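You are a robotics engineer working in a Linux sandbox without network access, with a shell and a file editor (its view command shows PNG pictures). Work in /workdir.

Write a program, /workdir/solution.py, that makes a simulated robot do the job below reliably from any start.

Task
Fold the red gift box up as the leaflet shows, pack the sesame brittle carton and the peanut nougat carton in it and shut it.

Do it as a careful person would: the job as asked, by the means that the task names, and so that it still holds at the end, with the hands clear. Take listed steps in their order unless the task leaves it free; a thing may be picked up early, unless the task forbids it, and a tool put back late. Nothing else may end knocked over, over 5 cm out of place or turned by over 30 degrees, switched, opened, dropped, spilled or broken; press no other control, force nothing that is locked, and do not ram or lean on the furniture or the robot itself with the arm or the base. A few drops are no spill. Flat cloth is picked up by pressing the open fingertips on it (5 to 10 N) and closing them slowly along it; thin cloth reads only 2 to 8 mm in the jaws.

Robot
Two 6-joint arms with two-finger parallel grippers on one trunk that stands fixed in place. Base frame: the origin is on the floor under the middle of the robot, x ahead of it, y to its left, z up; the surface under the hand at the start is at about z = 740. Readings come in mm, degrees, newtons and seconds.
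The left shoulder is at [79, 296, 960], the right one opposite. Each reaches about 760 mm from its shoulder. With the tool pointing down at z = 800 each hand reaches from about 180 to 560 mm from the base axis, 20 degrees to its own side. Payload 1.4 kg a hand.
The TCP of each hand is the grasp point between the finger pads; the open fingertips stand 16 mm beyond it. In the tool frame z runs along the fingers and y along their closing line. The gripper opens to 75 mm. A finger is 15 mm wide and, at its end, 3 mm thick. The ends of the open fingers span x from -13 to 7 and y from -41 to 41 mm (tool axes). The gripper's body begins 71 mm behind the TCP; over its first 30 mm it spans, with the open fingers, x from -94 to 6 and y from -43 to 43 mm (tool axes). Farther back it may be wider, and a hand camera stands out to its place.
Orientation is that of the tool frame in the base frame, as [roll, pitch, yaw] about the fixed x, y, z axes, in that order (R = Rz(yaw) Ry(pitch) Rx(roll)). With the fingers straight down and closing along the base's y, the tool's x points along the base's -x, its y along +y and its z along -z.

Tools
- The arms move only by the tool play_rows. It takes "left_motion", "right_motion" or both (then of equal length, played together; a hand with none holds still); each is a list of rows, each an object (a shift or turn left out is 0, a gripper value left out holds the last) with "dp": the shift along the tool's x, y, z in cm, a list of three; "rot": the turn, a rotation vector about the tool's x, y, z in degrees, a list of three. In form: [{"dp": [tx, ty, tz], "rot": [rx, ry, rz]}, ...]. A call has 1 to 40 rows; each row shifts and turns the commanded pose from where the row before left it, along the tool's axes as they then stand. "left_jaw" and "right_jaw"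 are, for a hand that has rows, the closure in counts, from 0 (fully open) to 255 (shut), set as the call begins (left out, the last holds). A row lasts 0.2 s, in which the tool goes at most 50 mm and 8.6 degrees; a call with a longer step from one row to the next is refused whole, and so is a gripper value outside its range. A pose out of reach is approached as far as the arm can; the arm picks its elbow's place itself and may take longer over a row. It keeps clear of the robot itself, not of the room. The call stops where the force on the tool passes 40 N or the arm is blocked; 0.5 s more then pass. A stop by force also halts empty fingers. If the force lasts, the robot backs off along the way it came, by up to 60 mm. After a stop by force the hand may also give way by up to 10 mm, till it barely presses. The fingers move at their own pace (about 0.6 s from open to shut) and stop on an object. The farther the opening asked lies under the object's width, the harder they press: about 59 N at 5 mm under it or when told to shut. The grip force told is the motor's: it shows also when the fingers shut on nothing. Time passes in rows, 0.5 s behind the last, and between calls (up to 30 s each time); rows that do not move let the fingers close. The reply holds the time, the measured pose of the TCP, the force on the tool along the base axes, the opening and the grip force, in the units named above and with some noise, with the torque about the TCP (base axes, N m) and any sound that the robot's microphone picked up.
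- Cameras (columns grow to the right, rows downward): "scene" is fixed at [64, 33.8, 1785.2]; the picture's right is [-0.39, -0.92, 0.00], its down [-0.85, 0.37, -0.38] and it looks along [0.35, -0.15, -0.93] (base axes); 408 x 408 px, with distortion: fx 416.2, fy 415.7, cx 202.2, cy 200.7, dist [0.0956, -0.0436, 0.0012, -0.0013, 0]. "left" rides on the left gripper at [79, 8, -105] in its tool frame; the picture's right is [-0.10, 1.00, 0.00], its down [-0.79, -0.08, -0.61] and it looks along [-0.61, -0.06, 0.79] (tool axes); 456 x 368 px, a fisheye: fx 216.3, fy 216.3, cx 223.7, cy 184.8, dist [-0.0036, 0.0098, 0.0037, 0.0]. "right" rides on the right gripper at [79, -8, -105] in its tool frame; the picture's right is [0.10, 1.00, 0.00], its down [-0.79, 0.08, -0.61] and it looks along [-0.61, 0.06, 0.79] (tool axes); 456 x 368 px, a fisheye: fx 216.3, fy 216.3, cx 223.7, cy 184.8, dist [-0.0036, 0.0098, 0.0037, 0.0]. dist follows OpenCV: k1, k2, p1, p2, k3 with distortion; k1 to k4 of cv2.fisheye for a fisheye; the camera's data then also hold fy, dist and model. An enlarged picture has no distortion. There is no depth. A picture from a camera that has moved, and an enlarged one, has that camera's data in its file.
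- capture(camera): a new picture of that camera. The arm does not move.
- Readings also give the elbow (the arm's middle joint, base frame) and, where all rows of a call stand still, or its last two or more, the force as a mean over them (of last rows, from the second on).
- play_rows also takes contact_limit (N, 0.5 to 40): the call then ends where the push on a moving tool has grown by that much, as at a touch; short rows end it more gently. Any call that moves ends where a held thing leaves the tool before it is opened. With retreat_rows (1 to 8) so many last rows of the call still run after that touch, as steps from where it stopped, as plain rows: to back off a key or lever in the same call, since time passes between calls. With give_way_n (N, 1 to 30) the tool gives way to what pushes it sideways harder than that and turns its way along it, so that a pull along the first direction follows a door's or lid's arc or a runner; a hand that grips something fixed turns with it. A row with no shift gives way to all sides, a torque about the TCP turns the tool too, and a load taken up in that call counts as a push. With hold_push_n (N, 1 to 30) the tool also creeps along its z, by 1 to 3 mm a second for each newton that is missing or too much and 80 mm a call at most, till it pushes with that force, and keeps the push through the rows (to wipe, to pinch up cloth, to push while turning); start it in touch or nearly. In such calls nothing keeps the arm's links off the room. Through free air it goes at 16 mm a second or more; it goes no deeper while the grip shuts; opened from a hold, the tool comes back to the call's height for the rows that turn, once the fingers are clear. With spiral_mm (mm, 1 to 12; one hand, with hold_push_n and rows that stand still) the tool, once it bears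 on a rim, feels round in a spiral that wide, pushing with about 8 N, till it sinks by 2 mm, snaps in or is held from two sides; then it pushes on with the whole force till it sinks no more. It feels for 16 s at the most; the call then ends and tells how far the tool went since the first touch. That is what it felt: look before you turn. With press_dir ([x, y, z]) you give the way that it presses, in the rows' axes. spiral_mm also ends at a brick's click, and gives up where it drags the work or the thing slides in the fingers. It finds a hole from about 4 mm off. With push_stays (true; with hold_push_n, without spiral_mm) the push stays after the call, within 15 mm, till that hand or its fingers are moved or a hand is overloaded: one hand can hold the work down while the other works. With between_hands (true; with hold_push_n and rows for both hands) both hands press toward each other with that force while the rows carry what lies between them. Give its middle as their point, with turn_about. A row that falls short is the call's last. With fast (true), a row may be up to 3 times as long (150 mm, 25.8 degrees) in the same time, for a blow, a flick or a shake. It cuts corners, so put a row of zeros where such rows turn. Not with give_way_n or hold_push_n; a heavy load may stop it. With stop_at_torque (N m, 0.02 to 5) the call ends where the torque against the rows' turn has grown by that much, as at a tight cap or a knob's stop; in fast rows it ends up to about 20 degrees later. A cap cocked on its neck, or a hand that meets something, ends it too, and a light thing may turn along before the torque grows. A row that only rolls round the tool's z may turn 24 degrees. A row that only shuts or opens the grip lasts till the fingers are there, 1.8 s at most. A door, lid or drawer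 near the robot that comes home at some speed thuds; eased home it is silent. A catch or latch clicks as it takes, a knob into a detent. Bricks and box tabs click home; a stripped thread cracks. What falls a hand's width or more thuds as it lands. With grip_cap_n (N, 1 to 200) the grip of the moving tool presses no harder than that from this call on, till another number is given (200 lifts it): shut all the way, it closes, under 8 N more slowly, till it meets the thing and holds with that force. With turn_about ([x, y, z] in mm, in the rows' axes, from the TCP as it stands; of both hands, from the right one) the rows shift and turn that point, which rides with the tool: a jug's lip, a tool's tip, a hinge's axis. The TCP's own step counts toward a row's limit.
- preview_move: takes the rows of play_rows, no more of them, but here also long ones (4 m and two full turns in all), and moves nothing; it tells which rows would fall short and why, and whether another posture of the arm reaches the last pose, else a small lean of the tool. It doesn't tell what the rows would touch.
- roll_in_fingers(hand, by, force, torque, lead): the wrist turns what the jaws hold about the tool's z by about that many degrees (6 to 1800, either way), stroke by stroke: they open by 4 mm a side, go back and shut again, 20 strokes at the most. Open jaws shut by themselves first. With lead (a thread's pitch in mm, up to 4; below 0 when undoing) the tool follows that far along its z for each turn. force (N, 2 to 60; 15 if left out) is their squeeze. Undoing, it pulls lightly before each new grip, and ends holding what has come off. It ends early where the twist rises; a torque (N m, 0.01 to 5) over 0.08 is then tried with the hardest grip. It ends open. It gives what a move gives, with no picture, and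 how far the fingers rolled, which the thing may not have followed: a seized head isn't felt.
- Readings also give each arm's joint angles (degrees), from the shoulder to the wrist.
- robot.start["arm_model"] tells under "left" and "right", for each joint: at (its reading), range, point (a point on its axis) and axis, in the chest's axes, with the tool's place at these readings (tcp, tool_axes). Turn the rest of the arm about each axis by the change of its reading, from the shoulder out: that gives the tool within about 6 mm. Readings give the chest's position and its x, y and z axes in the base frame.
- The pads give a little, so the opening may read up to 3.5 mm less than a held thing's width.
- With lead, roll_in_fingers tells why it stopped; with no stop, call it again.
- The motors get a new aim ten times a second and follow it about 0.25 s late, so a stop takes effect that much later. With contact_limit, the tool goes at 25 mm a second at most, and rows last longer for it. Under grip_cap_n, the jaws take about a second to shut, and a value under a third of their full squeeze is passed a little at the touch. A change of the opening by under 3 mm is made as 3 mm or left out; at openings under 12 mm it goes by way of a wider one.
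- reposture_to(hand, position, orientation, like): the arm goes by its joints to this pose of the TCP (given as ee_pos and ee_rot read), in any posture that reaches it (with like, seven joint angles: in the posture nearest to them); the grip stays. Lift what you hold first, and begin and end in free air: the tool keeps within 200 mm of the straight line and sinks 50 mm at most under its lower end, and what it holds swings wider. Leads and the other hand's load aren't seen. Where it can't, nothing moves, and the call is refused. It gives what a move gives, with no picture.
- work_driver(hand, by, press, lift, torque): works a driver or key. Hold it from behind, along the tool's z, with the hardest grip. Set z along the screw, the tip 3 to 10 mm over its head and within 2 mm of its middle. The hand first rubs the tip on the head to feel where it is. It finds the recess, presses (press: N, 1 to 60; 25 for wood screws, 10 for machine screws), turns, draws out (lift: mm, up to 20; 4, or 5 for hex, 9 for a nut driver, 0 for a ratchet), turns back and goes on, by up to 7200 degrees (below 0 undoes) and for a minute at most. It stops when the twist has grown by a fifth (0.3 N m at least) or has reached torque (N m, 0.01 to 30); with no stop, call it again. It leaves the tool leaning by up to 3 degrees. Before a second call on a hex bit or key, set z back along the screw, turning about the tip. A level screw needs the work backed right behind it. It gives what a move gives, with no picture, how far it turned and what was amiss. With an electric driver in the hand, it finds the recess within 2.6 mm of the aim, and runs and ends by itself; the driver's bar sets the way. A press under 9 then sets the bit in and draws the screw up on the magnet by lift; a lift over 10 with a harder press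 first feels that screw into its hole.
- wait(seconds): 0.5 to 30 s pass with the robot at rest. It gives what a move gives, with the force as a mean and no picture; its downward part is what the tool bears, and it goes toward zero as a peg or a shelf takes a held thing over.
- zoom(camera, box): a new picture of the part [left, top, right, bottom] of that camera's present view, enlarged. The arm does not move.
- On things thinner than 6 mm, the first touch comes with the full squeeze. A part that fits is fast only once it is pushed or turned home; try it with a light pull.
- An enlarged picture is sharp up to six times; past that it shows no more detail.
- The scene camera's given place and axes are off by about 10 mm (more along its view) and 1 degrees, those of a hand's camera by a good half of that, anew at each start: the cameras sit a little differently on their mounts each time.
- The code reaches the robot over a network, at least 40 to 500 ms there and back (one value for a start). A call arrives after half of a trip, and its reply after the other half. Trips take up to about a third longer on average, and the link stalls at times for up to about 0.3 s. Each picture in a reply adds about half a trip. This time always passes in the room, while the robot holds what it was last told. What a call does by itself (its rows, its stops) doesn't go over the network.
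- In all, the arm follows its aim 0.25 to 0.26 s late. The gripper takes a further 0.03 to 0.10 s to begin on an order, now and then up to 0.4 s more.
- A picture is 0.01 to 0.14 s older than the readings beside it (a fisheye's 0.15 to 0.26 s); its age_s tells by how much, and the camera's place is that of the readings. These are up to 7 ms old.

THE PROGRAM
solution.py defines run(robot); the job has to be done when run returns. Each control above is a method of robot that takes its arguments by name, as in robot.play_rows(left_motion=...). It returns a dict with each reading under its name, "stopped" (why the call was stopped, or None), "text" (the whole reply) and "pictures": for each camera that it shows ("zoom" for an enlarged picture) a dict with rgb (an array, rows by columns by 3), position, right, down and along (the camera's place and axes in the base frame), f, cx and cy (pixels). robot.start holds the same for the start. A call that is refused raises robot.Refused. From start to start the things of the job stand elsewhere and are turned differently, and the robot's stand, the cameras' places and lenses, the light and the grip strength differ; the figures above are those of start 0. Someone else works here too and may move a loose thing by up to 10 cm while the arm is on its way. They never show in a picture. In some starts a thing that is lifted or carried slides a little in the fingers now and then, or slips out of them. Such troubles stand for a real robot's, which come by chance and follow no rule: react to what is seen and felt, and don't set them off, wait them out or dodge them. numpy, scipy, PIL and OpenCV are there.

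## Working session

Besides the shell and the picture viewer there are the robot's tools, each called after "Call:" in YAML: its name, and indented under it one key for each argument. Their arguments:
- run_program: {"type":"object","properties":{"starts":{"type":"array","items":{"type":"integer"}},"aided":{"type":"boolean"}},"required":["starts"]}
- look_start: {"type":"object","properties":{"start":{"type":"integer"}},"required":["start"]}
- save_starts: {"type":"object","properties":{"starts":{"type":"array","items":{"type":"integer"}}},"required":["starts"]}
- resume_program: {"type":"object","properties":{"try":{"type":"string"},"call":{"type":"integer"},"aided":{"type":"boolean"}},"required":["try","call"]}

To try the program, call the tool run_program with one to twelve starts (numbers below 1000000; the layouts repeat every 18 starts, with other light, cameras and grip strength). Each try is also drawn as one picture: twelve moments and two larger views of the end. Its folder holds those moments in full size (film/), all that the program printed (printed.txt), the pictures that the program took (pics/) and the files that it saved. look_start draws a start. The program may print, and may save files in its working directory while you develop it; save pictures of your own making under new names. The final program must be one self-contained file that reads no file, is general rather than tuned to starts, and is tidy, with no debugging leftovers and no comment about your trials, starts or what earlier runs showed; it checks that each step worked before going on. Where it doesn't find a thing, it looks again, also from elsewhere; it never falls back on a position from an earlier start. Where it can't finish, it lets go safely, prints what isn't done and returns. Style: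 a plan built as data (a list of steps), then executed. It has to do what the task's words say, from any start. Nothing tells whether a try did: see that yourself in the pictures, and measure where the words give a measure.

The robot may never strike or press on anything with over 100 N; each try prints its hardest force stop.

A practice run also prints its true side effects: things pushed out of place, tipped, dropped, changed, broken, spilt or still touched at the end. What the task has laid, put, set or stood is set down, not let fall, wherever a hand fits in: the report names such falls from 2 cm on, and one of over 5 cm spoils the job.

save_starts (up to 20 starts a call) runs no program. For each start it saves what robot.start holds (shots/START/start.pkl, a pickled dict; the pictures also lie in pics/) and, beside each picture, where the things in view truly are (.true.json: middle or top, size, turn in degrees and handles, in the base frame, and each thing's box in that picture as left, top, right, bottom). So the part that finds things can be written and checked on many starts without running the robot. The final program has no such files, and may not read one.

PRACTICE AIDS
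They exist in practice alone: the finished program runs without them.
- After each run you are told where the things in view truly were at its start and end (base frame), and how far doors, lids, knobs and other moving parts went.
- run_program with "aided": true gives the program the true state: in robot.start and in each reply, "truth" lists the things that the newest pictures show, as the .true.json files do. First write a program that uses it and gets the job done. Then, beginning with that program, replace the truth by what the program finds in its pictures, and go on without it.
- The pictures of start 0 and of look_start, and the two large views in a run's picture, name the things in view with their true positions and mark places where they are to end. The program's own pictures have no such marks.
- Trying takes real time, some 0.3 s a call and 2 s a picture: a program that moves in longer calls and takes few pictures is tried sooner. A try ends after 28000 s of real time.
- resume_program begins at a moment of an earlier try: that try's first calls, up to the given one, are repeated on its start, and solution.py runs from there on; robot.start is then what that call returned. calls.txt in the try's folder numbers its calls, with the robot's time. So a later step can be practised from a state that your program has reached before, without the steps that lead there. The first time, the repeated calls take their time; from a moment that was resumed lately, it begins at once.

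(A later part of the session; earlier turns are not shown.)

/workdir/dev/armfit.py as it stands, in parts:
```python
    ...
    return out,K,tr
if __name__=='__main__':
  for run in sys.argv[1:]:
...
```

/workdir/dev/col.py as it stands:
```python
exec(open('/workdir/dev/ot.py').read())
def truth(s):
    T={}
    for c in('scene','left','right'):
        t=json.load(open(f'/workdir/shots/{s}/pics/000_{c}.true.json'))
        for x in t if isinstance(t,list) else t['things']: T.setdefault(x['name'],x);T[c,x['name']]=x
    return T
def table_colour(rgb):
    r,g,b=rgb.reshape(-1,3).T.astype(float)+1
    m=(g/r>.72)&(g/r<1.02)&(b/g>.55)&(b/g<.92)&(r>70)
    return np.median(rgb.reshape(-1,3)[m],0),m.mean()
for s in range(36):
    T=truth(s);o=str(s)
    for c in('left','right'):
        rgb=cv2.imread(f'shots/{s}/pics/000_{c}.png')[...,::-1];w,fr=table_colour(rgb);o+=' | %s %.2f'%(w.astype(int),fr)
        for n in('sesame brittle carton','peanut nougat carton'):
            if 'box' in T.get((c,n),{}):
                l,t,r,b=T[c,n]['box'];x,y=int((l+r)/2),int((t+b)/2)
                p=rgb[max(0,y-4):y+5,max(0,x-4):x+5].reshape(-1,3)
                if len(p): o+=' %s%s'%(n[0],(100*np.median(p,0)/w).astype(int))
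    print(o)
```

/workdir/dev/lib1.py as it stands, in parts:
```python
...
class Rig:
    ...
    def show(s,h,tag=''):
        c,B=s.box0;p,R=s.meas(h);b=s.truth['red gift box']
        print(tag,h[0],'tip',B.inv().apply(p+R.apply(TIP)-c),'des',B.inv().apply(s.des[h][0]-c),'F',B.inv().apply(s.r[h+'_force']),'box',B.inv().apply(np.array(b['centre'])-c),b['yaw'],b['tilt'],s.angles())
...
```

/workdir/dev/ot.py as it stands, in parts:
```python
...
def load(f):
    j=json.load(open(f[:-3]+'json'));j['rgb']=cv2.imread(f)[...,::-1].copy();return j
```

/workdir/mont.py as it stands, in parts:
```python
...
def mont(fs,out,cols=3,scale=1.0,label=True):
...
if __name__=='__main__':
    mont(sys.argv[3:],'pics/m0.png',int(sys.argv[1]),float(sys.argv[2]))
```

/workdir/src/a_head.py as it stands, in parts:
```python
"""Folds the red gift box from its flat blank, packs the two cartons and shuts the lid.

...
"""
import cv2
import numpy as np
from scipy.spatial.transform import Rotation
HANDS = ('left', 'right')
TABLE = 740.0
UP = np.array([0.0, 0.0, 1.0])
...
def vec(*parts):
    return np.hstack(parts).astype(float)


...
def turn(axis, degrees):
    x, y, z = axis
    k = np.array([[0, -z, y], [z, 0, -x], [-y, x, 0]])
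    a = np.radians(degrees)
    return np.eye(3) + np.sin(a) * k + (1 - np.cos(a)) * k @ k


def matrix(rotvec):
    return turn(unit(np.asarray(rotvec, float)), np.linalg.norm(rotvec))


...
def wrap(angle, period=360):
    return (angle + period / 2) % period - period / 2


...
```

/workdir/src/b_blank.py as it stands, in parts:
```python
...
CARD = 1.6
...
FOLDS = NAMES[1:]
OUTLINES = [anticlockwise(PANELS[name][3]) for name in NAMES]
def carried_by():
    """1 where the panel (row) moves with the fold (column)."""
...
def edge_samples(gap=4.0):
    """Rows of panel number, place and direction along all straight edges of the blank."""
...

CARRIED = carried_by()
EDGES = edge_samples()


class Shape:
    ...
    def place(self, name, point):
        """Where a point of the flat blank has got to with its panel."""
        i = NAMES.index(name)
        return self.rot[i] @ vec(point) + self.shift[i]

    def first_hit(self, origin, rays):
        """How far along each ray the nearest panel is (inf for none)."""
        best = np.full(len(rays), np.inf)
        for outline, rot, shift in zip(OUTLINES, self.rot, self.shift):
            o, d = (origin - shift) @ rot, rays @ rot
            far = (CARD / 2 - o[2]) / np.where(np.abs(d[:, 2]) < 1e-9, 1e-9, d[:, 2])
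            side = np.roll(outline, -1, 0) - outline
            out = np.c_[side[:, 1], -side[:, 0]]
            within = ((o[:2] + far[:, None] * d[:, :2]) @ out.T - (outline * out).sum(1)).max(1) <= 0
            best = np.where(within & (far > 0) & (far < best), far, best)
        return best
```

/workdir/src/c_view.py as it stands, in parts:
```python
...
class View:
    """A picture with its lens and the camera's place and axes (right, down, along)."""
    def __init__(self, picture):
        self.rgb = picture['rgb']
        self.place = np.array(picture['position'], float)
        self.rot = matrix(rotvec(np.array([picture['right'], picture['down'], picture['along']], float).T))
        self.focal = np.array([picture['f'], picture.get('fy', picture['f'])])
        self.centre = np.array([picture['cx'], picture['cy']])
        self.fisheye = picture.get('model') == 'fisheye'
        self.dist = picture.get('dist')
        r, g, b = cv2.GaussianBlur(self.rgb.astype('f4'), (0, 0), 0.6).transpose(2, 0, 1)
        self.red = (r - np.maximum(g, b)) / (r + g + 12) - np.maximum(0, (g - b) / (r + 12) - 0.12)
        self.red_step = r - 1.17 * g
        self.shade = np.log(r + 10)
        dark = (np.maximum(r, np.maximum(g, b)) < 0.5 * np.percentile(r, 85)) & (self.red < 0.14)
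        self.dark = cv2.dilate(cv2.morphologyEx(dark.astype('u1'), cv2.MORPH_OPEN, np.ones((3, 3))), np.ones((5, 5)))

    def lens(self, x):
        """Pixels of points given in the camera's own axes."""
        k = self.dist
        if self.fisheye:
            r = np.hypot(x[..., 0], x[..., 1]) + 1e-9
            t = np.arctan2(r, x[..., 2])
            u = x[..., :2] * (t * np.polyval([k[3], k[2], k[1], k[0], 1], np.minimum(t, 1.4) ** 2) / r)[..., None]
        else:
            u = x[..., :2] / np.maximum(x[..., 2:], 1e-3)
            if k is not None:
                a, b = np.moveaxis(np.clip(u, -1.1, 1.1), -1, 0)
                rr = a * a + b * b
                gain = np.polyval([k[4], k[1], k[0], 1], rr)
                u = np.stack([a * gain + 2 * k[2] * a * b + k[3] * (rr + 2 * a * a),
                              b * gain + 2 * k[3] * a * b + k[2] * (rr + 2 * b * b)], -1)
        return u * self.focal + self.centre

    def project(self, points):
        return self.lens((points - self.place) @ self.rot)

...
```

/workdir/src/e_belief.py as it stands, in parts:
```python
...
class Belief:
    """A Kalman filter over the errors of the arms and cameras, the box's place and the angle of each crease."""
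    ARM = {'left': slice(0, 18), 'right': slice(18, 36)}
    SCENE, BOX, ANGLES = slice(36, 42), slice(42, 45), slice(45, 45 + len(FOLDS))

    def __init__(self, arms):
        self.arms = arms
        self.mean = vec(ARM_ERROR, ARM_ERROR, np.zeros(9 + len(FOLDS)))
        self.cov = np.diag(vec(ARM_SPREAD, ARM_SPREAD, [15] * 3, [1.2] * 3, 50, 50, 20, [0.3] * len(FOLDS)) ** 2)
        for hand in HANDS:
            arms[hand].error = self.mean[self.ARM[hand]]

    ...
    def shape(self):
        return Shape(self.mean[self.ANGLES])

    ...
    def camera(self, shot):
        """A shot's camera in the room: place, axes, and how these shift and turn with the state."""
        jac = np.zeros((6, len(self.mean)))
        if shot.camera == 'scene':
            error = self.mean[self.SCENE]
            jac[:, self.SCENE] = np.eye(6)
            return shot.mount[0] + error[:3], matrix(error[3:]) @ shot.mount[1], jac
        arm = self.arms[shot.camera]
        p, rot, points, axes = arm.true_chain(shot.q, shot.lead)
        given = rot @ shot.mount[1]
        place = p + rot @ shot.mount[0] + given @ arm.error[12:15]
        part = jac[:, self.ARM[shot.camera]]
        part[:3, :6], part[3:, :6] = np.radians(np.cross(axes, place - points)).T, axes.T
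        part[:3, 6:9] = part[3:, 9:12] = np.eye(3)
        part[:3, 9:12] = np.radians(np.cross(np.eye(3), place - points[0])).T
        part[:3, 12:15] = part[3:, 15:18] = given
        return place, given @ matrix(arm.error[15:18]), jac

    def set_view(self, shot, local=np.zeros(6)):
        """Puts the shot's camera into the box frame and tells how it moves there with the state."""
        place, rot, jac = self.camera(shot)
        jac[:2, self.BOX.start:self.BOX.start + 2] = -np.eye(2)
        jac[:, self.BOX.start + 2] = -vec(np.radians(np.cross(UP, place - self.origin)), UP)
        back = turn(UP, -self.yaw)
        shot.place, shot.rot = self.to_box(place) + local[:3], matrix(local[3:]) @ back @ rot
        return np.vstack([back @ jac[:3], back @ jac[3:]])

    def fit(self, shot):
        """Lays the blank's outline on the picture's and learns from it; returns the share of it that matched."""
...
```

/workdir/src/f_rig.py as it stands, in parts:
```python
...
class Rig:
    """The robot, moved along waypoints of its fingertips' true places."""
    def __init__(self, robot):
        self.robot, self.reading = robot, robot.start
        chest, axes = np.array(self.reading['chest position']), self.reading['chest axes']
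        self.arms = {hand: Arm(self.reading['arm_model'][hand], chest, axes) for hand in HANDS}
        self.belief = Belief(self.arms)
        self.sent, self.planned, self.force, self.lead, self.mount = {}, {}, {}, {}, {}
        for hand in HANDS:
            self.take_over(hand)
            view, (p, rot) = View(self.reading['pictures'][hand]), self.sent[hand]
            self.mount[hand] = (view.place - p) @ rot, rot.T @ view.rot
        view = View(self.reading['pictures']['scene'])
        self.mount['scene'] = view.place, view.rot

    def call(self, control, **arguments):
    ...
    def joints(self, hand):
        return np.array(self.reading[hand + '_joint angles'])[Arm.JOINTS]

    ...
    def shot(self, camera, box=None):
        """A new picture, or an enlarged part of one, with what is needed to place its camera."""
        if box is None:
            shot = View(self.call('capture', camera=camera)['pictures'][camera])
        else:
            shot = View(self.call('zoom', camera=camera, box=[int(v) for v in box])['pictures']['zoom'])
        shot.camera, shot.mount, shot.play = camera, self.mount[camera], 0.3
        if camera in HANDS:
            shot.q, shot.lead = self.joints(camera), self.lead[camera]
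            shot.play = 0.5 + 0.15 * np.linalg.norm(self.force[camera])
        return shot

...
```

```bash
cd /workdir; cp -r src src_v1; python3 - <<'E'
import re
p='src/b_blank.py';s=open(p).read()
s=s.replace('''CARRIED = carried_by()
EDGES = edge_samples()
''','''def ring(corners, gap=16.0):
    """An outline with points at most gap apart, so that it bends with a lens."""
    return np.vstack([np.linspace(a, b, int(np.linalg.norm(b - a) / gap) + 1, endpoint=False)
                      for a, b in zip(corners, np.roll(corners, -1, 0))])


CARRIED = carried_by()
EDGES = edge_samples()
RINGS = [ring(outline) for outline in OUTLINES]
''')
s=s.replace('''    def first_hit(self''','''    def rings(self):
        return [points @ rot[:, :2].T + shift + rot[:, 2] * CARD / 2
                for points, rot, shift in zip(RINGS, self.rot, self.shift)]

    def first_hit(self''')
open(p,'w').write(s)

p='src/e_belief.py';s=open(p).read()
s=s.replace("SCENE, BOX, ANGLES = slice(36, 42), slice(42, 45), slice(45, 45 + len(FOLDS))","BOX, ANGLES = slice(36, 39), slice(39, 39 + len(FOLDS))")
s=s.replace("np.zeros(9 + len(FOLDS))","np.zeros(3 + len(FOLDS))").replace("[15] * 3, [1.2] * 3, 50, 50, 20,","50, 50, 20,")
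s=s.replace('''        if shot.camera == 'scene':
            error = self.mean[self.SCENE]
            jac[:, self.SCENE] = np.eye(6)
            return shot.mount[0] + error[:3], matrix(error[3:]) @ shot.mount[1], jac
''','')
s=s.replace('''    def set_view(self''','''    def put_in_room(self, shots):
        for shot in shots:
            shot.place, shot.rot, _ = self.camera(shot)

    def set_view(self''')
open(p,'w').write(s)

p='src/f_rig.py';s=open(p).read()
s=s.replace('''        view = View(self.reading['pictures']['scene'])
        self.mount['scene'] = view.place, view.rot
''','')
s=s.replace('''        shot.camera, shot.mount, shot.play = camera, self.mount[camera], 0.3
        if camera in HANDS:
            shot.q, shot.lead = self.joints(camera), self.lead[camera]
            shot.play = 0.5 + 0.15 * np.linalg.norm(self.force[camera])
''','''        shot.camera, shot.mount = camera, self.mount[camera]
        shot.q, shot.lead = self.joints(camera), self.lead[camera]
        shot.play = 0.5 + 0.15 * np.linalg.norm(self.force[camera])
''')
open(p,'w').write(s)

p='src/c_view.py';s=open(p).read()
s=s.replace("        self.shade = np.log(r + 10)\n","")
s=s.replace('''            if k is not None:
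                a, b = np.moveaxis(np.clip(u, -1.1, 1.1), -1, 0)
                rr = a * a + b * b
                gain = np.polyval([k[4], k[1], k[0], 1], rr)
                u = np.stack([a * gain + 2 * k[2] * a * b + k[3] * (rr + 2 * a * a),
                              b * gain + 2 * k[3] * a * b + k[2] * (rr + 2 * b * b)], -1)
''','')
s=s.replace('''    def lens(self, x):''','''    @cached_property
    def colours(self):
        """Which pixels show the table, the box, each carton and other coloured things."""
        rgb = cv2.GaussianBlur(self.rgb.astype('f4'), (0, 0), 0.7) + 1
        r, g, b = rgb.transpose(2, 0, 1)
        wood = (g > 0.72 * r) & (g < 1.06 * r) & (b > 0.55 * g) & (b < 0.92 * g) & (r > 70)
        r, g, b = (rgb / (np.median(rgb[wood], 0) if wood.any() else 150)).transpose(2, 0, 1)
        top, low = np.maximum(r, np.maximum(g, b)), np.minimum(r, np.minimum(g, b))
        return {'table': (top - low < 0.11 * top) & (top > 0.5) & (top < 1.25),
                'box': self.red > 0.18,
                'sesame brittle': (np.minimum(r, g) - b > 0.24 * top) & (np.abs(r - g) < 0.2 * top) & (top > 0.35),
                'peanut nougat': (g - r > 0.17 * top) & (b > 1.08 * g) & (b < 1.6 * g) & (b - r > 0.22),
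                'other': ((g - np.maximum(r, b) > 0.15 * top) | (b > 1.7 * g) & (b - g > 0.25)) & (top > 0.35)}

    def evidence(self, thing):
        """1 where a pixel speaks for the thing, -1 where it speaks against it, 0 where the thing may be hidden."""
        colours = self.colours
        if thing == 'box':
            against = ~(colours['sesame brittle'] | colours['peanut nougat']) & (self.dark == 0)
        else:
            against = colours['table'] | colours['box'] | colours['other']
        return np.where(colours[thing], 1, -1.0 * against).astype('f4')

    def covered(self, evidence, rings):
        """The sum of the evidence within the pictures of these outlines, and the number of pixels that it rests on."""
        mask = np.zeros(evidence.shape, 'u1')
        pixels = np.round(self.project(np.vstack(rings)) * 8).astype('i4')
        for outline in np.split(pixels, np.cumsum([len(points) for points in rings])[:-1]):
            cv2.fillPoly(mask, [outline], 1, shift=3)
        within = evidence[mask.view(bool)]
        return within.sum(), np.count_nonzero(within)

    def on_level(self, pixels, height):
        """The points of a level plane that these pixels show."""
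        rays = self.rays(pixels)
        return self.place + rays * (height - self.place[2]) / np.minimum(rays[..., 2:], -0.05)

    def lens(self, x):''')
open(p,'w').write(s)
p='src/a_head.py';s=open(p).read()
s=s.replace('import cv2\n','from functools import cached_property\n\nimport cv2\n');open(p,'w').write(s)
E
cat > src/g_find.py <<'E'
# ---------------------------------------------------------------- finding things

CARTON = np.array([112.0, 40.0, 18.0])
CARTONS = ('sesame brittle', 'peanut nougat')


def climb(score, start, steps, rounds):
    """The best value near start, and where it is, found in ever shorter steps along each variable."""
    best, at, steps = score(start), start, vec(steps)
    for _ in range(rounds):
        for _ in range(8):
            before = best
            for step in np.diag(steps)[steps > 0]:
                for trial in (at + step, at - step):
                    value = score(trial)
                    if value > best:
                        best, at = value, trial
                        break
            if best == before:
                break
        steps = steps / 2
    return best, at


def placed(rings, pose):
    rot, shift = turn(UP, pose[2]), vec(pose[:2], TABLE)
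    return [points @ rot.T + shift for points in rings]


class Silhouette:
    """How well outlines, put at a pose [x, y, yaw] on the table, cover a thing's colour in some shots."""

    def __init__(self, shots, thing):
        self.shots = [(shot, shot.evidence(thing)) for shot in shots]

    def sums(self, rings, pose):
        rings = placed(rings, pose)
        return np.sum([shot.covered(evidence, rings) for shot, evidence in self.shots], 0)

    def score(self, rings, pose):
        return self.sums(rings, pose)[0]

    def best_pose(self, rings, poses, keep, steps):
        """Climbs from the best few of these poses."""
        poses = sorted(poses, key=lambda pose: -self.score(rings, pose))[:keep]
        return max((climb(lambda pose: self.score(rings, pose), vec(pose), steps, 4) for pose in poses),
                   key=lambda found: found[0])


def seek_box(shots, shape, around, reach, yaws):
    """The pose, within reach of a place and near one of the yaws, at which this shape covers the most red."""
    offsets = np.linspace(-reach, reach, 5)
    poses = [(around[0] + x, around[1] + y, yaw) for x in offsets for y in offsets for yaw in yaws]
    return Silhouette(shots, 'box').best_pose(shape.rings(), poses, 6, (reach / 5, reach / 5, 8))[1]


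def cuboid(size):
    """The outlines of the top and the sides of a block that stands on the table."""
    foot = np.array([[1, 1, 0], [-1, 1, 0], [-1, -1, 0], [1, -1, 0]]) * size / 2
    top = foot + size * UP
    return [ring(top, 40)] + [ring(np.array([foot[i - 1], foot[i], top[i], top[i - 1]]), 40) for i in range(4)]


def seek_carton(shots, name):
    """The pose [x, y, yaw] of a carton and its size as it lies, or None."""
    poses = []
    for shot in shots:
        mask = cv2.morphologyEx(shot.colours[name].astype('u1'), cv2.MORPH_CLOSE, np.ones((3, 3)))
        count, labels, stats, _ = cv2.connectedComponentsWithStats(cv2.erode(mask, np.ones((3, 3))))
        for label in np.argsort(-stats[1:, cv2.CC_STAT_AREA])[:3] + 1:
            points = shot.on_level(np.argwhere(labels == label)[:, ::-1], TABLE + 14)[:, :2]
            if len(points) > 40:
                along = np.linalg.eigh(np.cov(points.T))[1][:, 1]
                poses.append(vec(points.mean(0), np.degrees(np.arctan2(along[1], along[0]))))
    if not poses:
        return None
    silhouette = Silhouette(shots, name)
    flat, on_edge = CARTON, CARTON[[0, 2, 1]]
    score, pose = silhouette.best_pose(cuboid(flat), poses, 3, (8, 8, 8))
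    other_score, other_pose = silhouette.best_pose(cuboid(on_edge), [pose], 1, (8, 8, 8))
    pose, size = (other_pose, on_edge) if other_score > 1.05 * score else (pose, flat)
    score, pixels = silhouette.sums(cuboid(size), pose)
    return (pose, size) if score > max(0.45 * pixels, 150) else None


E
cat > dev/t_find.py <<'E'
exec(open('/workdir/dev/col.py').read().split('def table_colour')[0])
def startshots(s):
    class F: start=pickle.load(open(f'/workdir/shots/{s}/start.pkl','rb'))
    g=Rig(F);S=[]
    for h in HANDS:
        sh=View(F.start['pictures'][h]);sh.camera,sh.mount,sh.q,sh.lead,sh.play=h,g.mount[h],g.joints(h),np.zeros(6),.5;S.append(sh)
    return g,S
def paint(sh):
    o=sh.rgb[...,::-1].copy()//3
    for k,c in dict(table=(120,120,120),box=(0,0,255),other=(255,0,255)).items(): o[sh.colours[k]]=c
    o[sh.colours[CARTONS[0]]]=(0,255,255);o[sh.colours[CARTONS[1]]]=(255,255,0);return o
if __name__=='__main__':
  ims=[]
  for s in map(int,sys.argv[1:]):
    g,S=startshots(s);b=g.belief;T=truth(s);t0=time.time();b.put_in_room(S)
    p=seek_box(S,b.shape,(400,-80),150,range(0,360,15));t=T['red gift box'];tp=vec(t['centre'][:2],t['yaw'])
    b.mean[b.BOX]=p;sh=[b.fit(x) for x in S];b.put_in_room(S);e=b.mean[b.BOX]-tp;e[2]=wrap(e[2]);e0=p-tp;e0[2]=wrap(e0[2])
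    o='%d %s %s %s t=%.1f'%(s,e0.round(),e.round(),np.array(sh),time.time()-t0)
    for n in CARTONS:
        r=seek_carton(S,n);t=T[n+' carton']
        o+=' | '+('none' if r is None else '%s %.0f h%.0f'%((r[0][:2]-t['centre'][:2]).round(),wrap(r[0][2]-t['yaw'],180),r[1][2]))
    print(o,'t=%.1f'%(time.time()-t0),flush=True);ims+=[paint(x) for x in S]
  mont(ims[:12],'pics/m0.png',4,.8)
E
python3 dev/t_find.py 8 9 11 28 29 31 0 1 2 3 4 5 6 7 10 12 13 14 15 16 17
```

```text
8 [-12.  -8.   3.] [-2.  2.  0.] [0.93 0.95] t=0.5 | [-5.  1.] 2 h18 | [-2.  1.] 2 h18 t=0.6
9 [-8. 15. -2.] [7. 6. 1.] [0.92 0.98] t=0.5 | [0. 4.] 2 h18 | [5. 8.] 0 h18 t=0.6
11 [-16.  -2.   1.] [-6. 11.  2.] [0.99 0.99] t=0.5 | [-20.   5.] 2 h18 | [-11.   4.] 2 h18 t=0.6
28 [ -9. -13.  -2.] [-0. -1.  0.] [1. 1.] t=0.5 | [-2. -3.] 2 h18 | [-1. -1.] 0 h18 t=0.6
29 [ 28. -24.  -1.] [-7.  6.  1.] [0.98 0.98] t=0.5 | [-15.  -5.] 3 h18 | [-179. -597.] 61 h18 t=0.6
31 [ -9. -14.   2.] [-8.  4.  1.] [0.92 1.  ] t=0.5 | [-12.   5.] 2 h18 | [-434.  477.] -24 h18 t=0.6
0 [-11.  18.  -5.] [8. 7. 1.] [0.99 0.98] t=0.5 | [4. 9.] 2 h18 | [4. 5.] 1 h18 t=0.6
1 [14. -4. -2.] [-4.  4.  0.] [1. 1.] t=0.5 | [-4.  2.] 0 h18 | [-4.  3.] -0 h18 t=0.6
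2 [-22. -24.  -5.] [-10.  -7.  -2.] [0.97 1.  ] t=0.5 | [-2. -5.] -0 h18 | [-367. -192.] -76 h18 t=0.6
3 [-4. -8. -2.] [-7. -4. -1.] [0.95 0.98] t=0.5 | [-3. -7.] -1 h18 | [-1. -5.] -1 h18 t=0.6
4 [ -3. -18.  -3.] [-7. -0. -2.] [1. 1.] t=0.5 | [3. 1.] -2 h18 | [ 2. -1.] -2 h18 t=0.6
5 [ 2.  4. -1.] [-5.  3. -1.] [0.91 1.  ] t=0.5 | [-1.  0.] -1 h18 | [-354. -450.] 4 h18 t=0.6
6 [-5. 12. -4.] [-4.  4. -2.] [0.97 1.  ] t=0.5 | [2. 2.] 0 h18 | [-292.  537.] 76 h18 t=0.6
7 [-14.   2.  -2.] [-9. -6. -2.] [1. 1.] t=0.6 | [-1. -5.] -2 h18 | [-1. -9.] -2 h18 t=0.7
10 [-5. -9. -1.] [6. 1. 0.] [0.98 1.  ] t=0.5 | [ 4. -2.] 1 h18 | [-396.  226.] 73 h18 t=0.6
12 [-9.  3.  1.] [-7.  2.  1.] [1.   0.99] t=0.5 | [248. 665.] 74 h40 | [-12.  -0.] 0 h18 t=0.6
13 [-5. -6.  2.] [-1. -1.  2.] [0.97 1.  ] t=0.5 | [-6. -0.] 2 h18 | [-442.  401.] -13 h18 t=0.6
14 [-16.   5.   1.] [ 5.  1. -1.] [0.97 0.99] t=0.5 | [10.  0.] -0 h18 | [-259. -688.] 5 h18 t=0.6
15 [-7.  7. -2.] [-1. -2.  1.] [1. 1.] t=0.5 | [-6. -4.] -1 h18 | [-6. -0.] 1 h18 t=0.6
16 [ 3. -1. -1.] [-8.  4. -0.] [0.94 0.96] t=0.5 | [-5.  4.] -1 h18 | [-5.  3.] -1 h18 t=0.6
17 [-2. -2. -2.] [ 6.  2. -1.] [0.98 1.  ] t=0.5 | [ 8. -2.] -2 h18 | [ 7. -4.] 1 h18 t=0.6
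```

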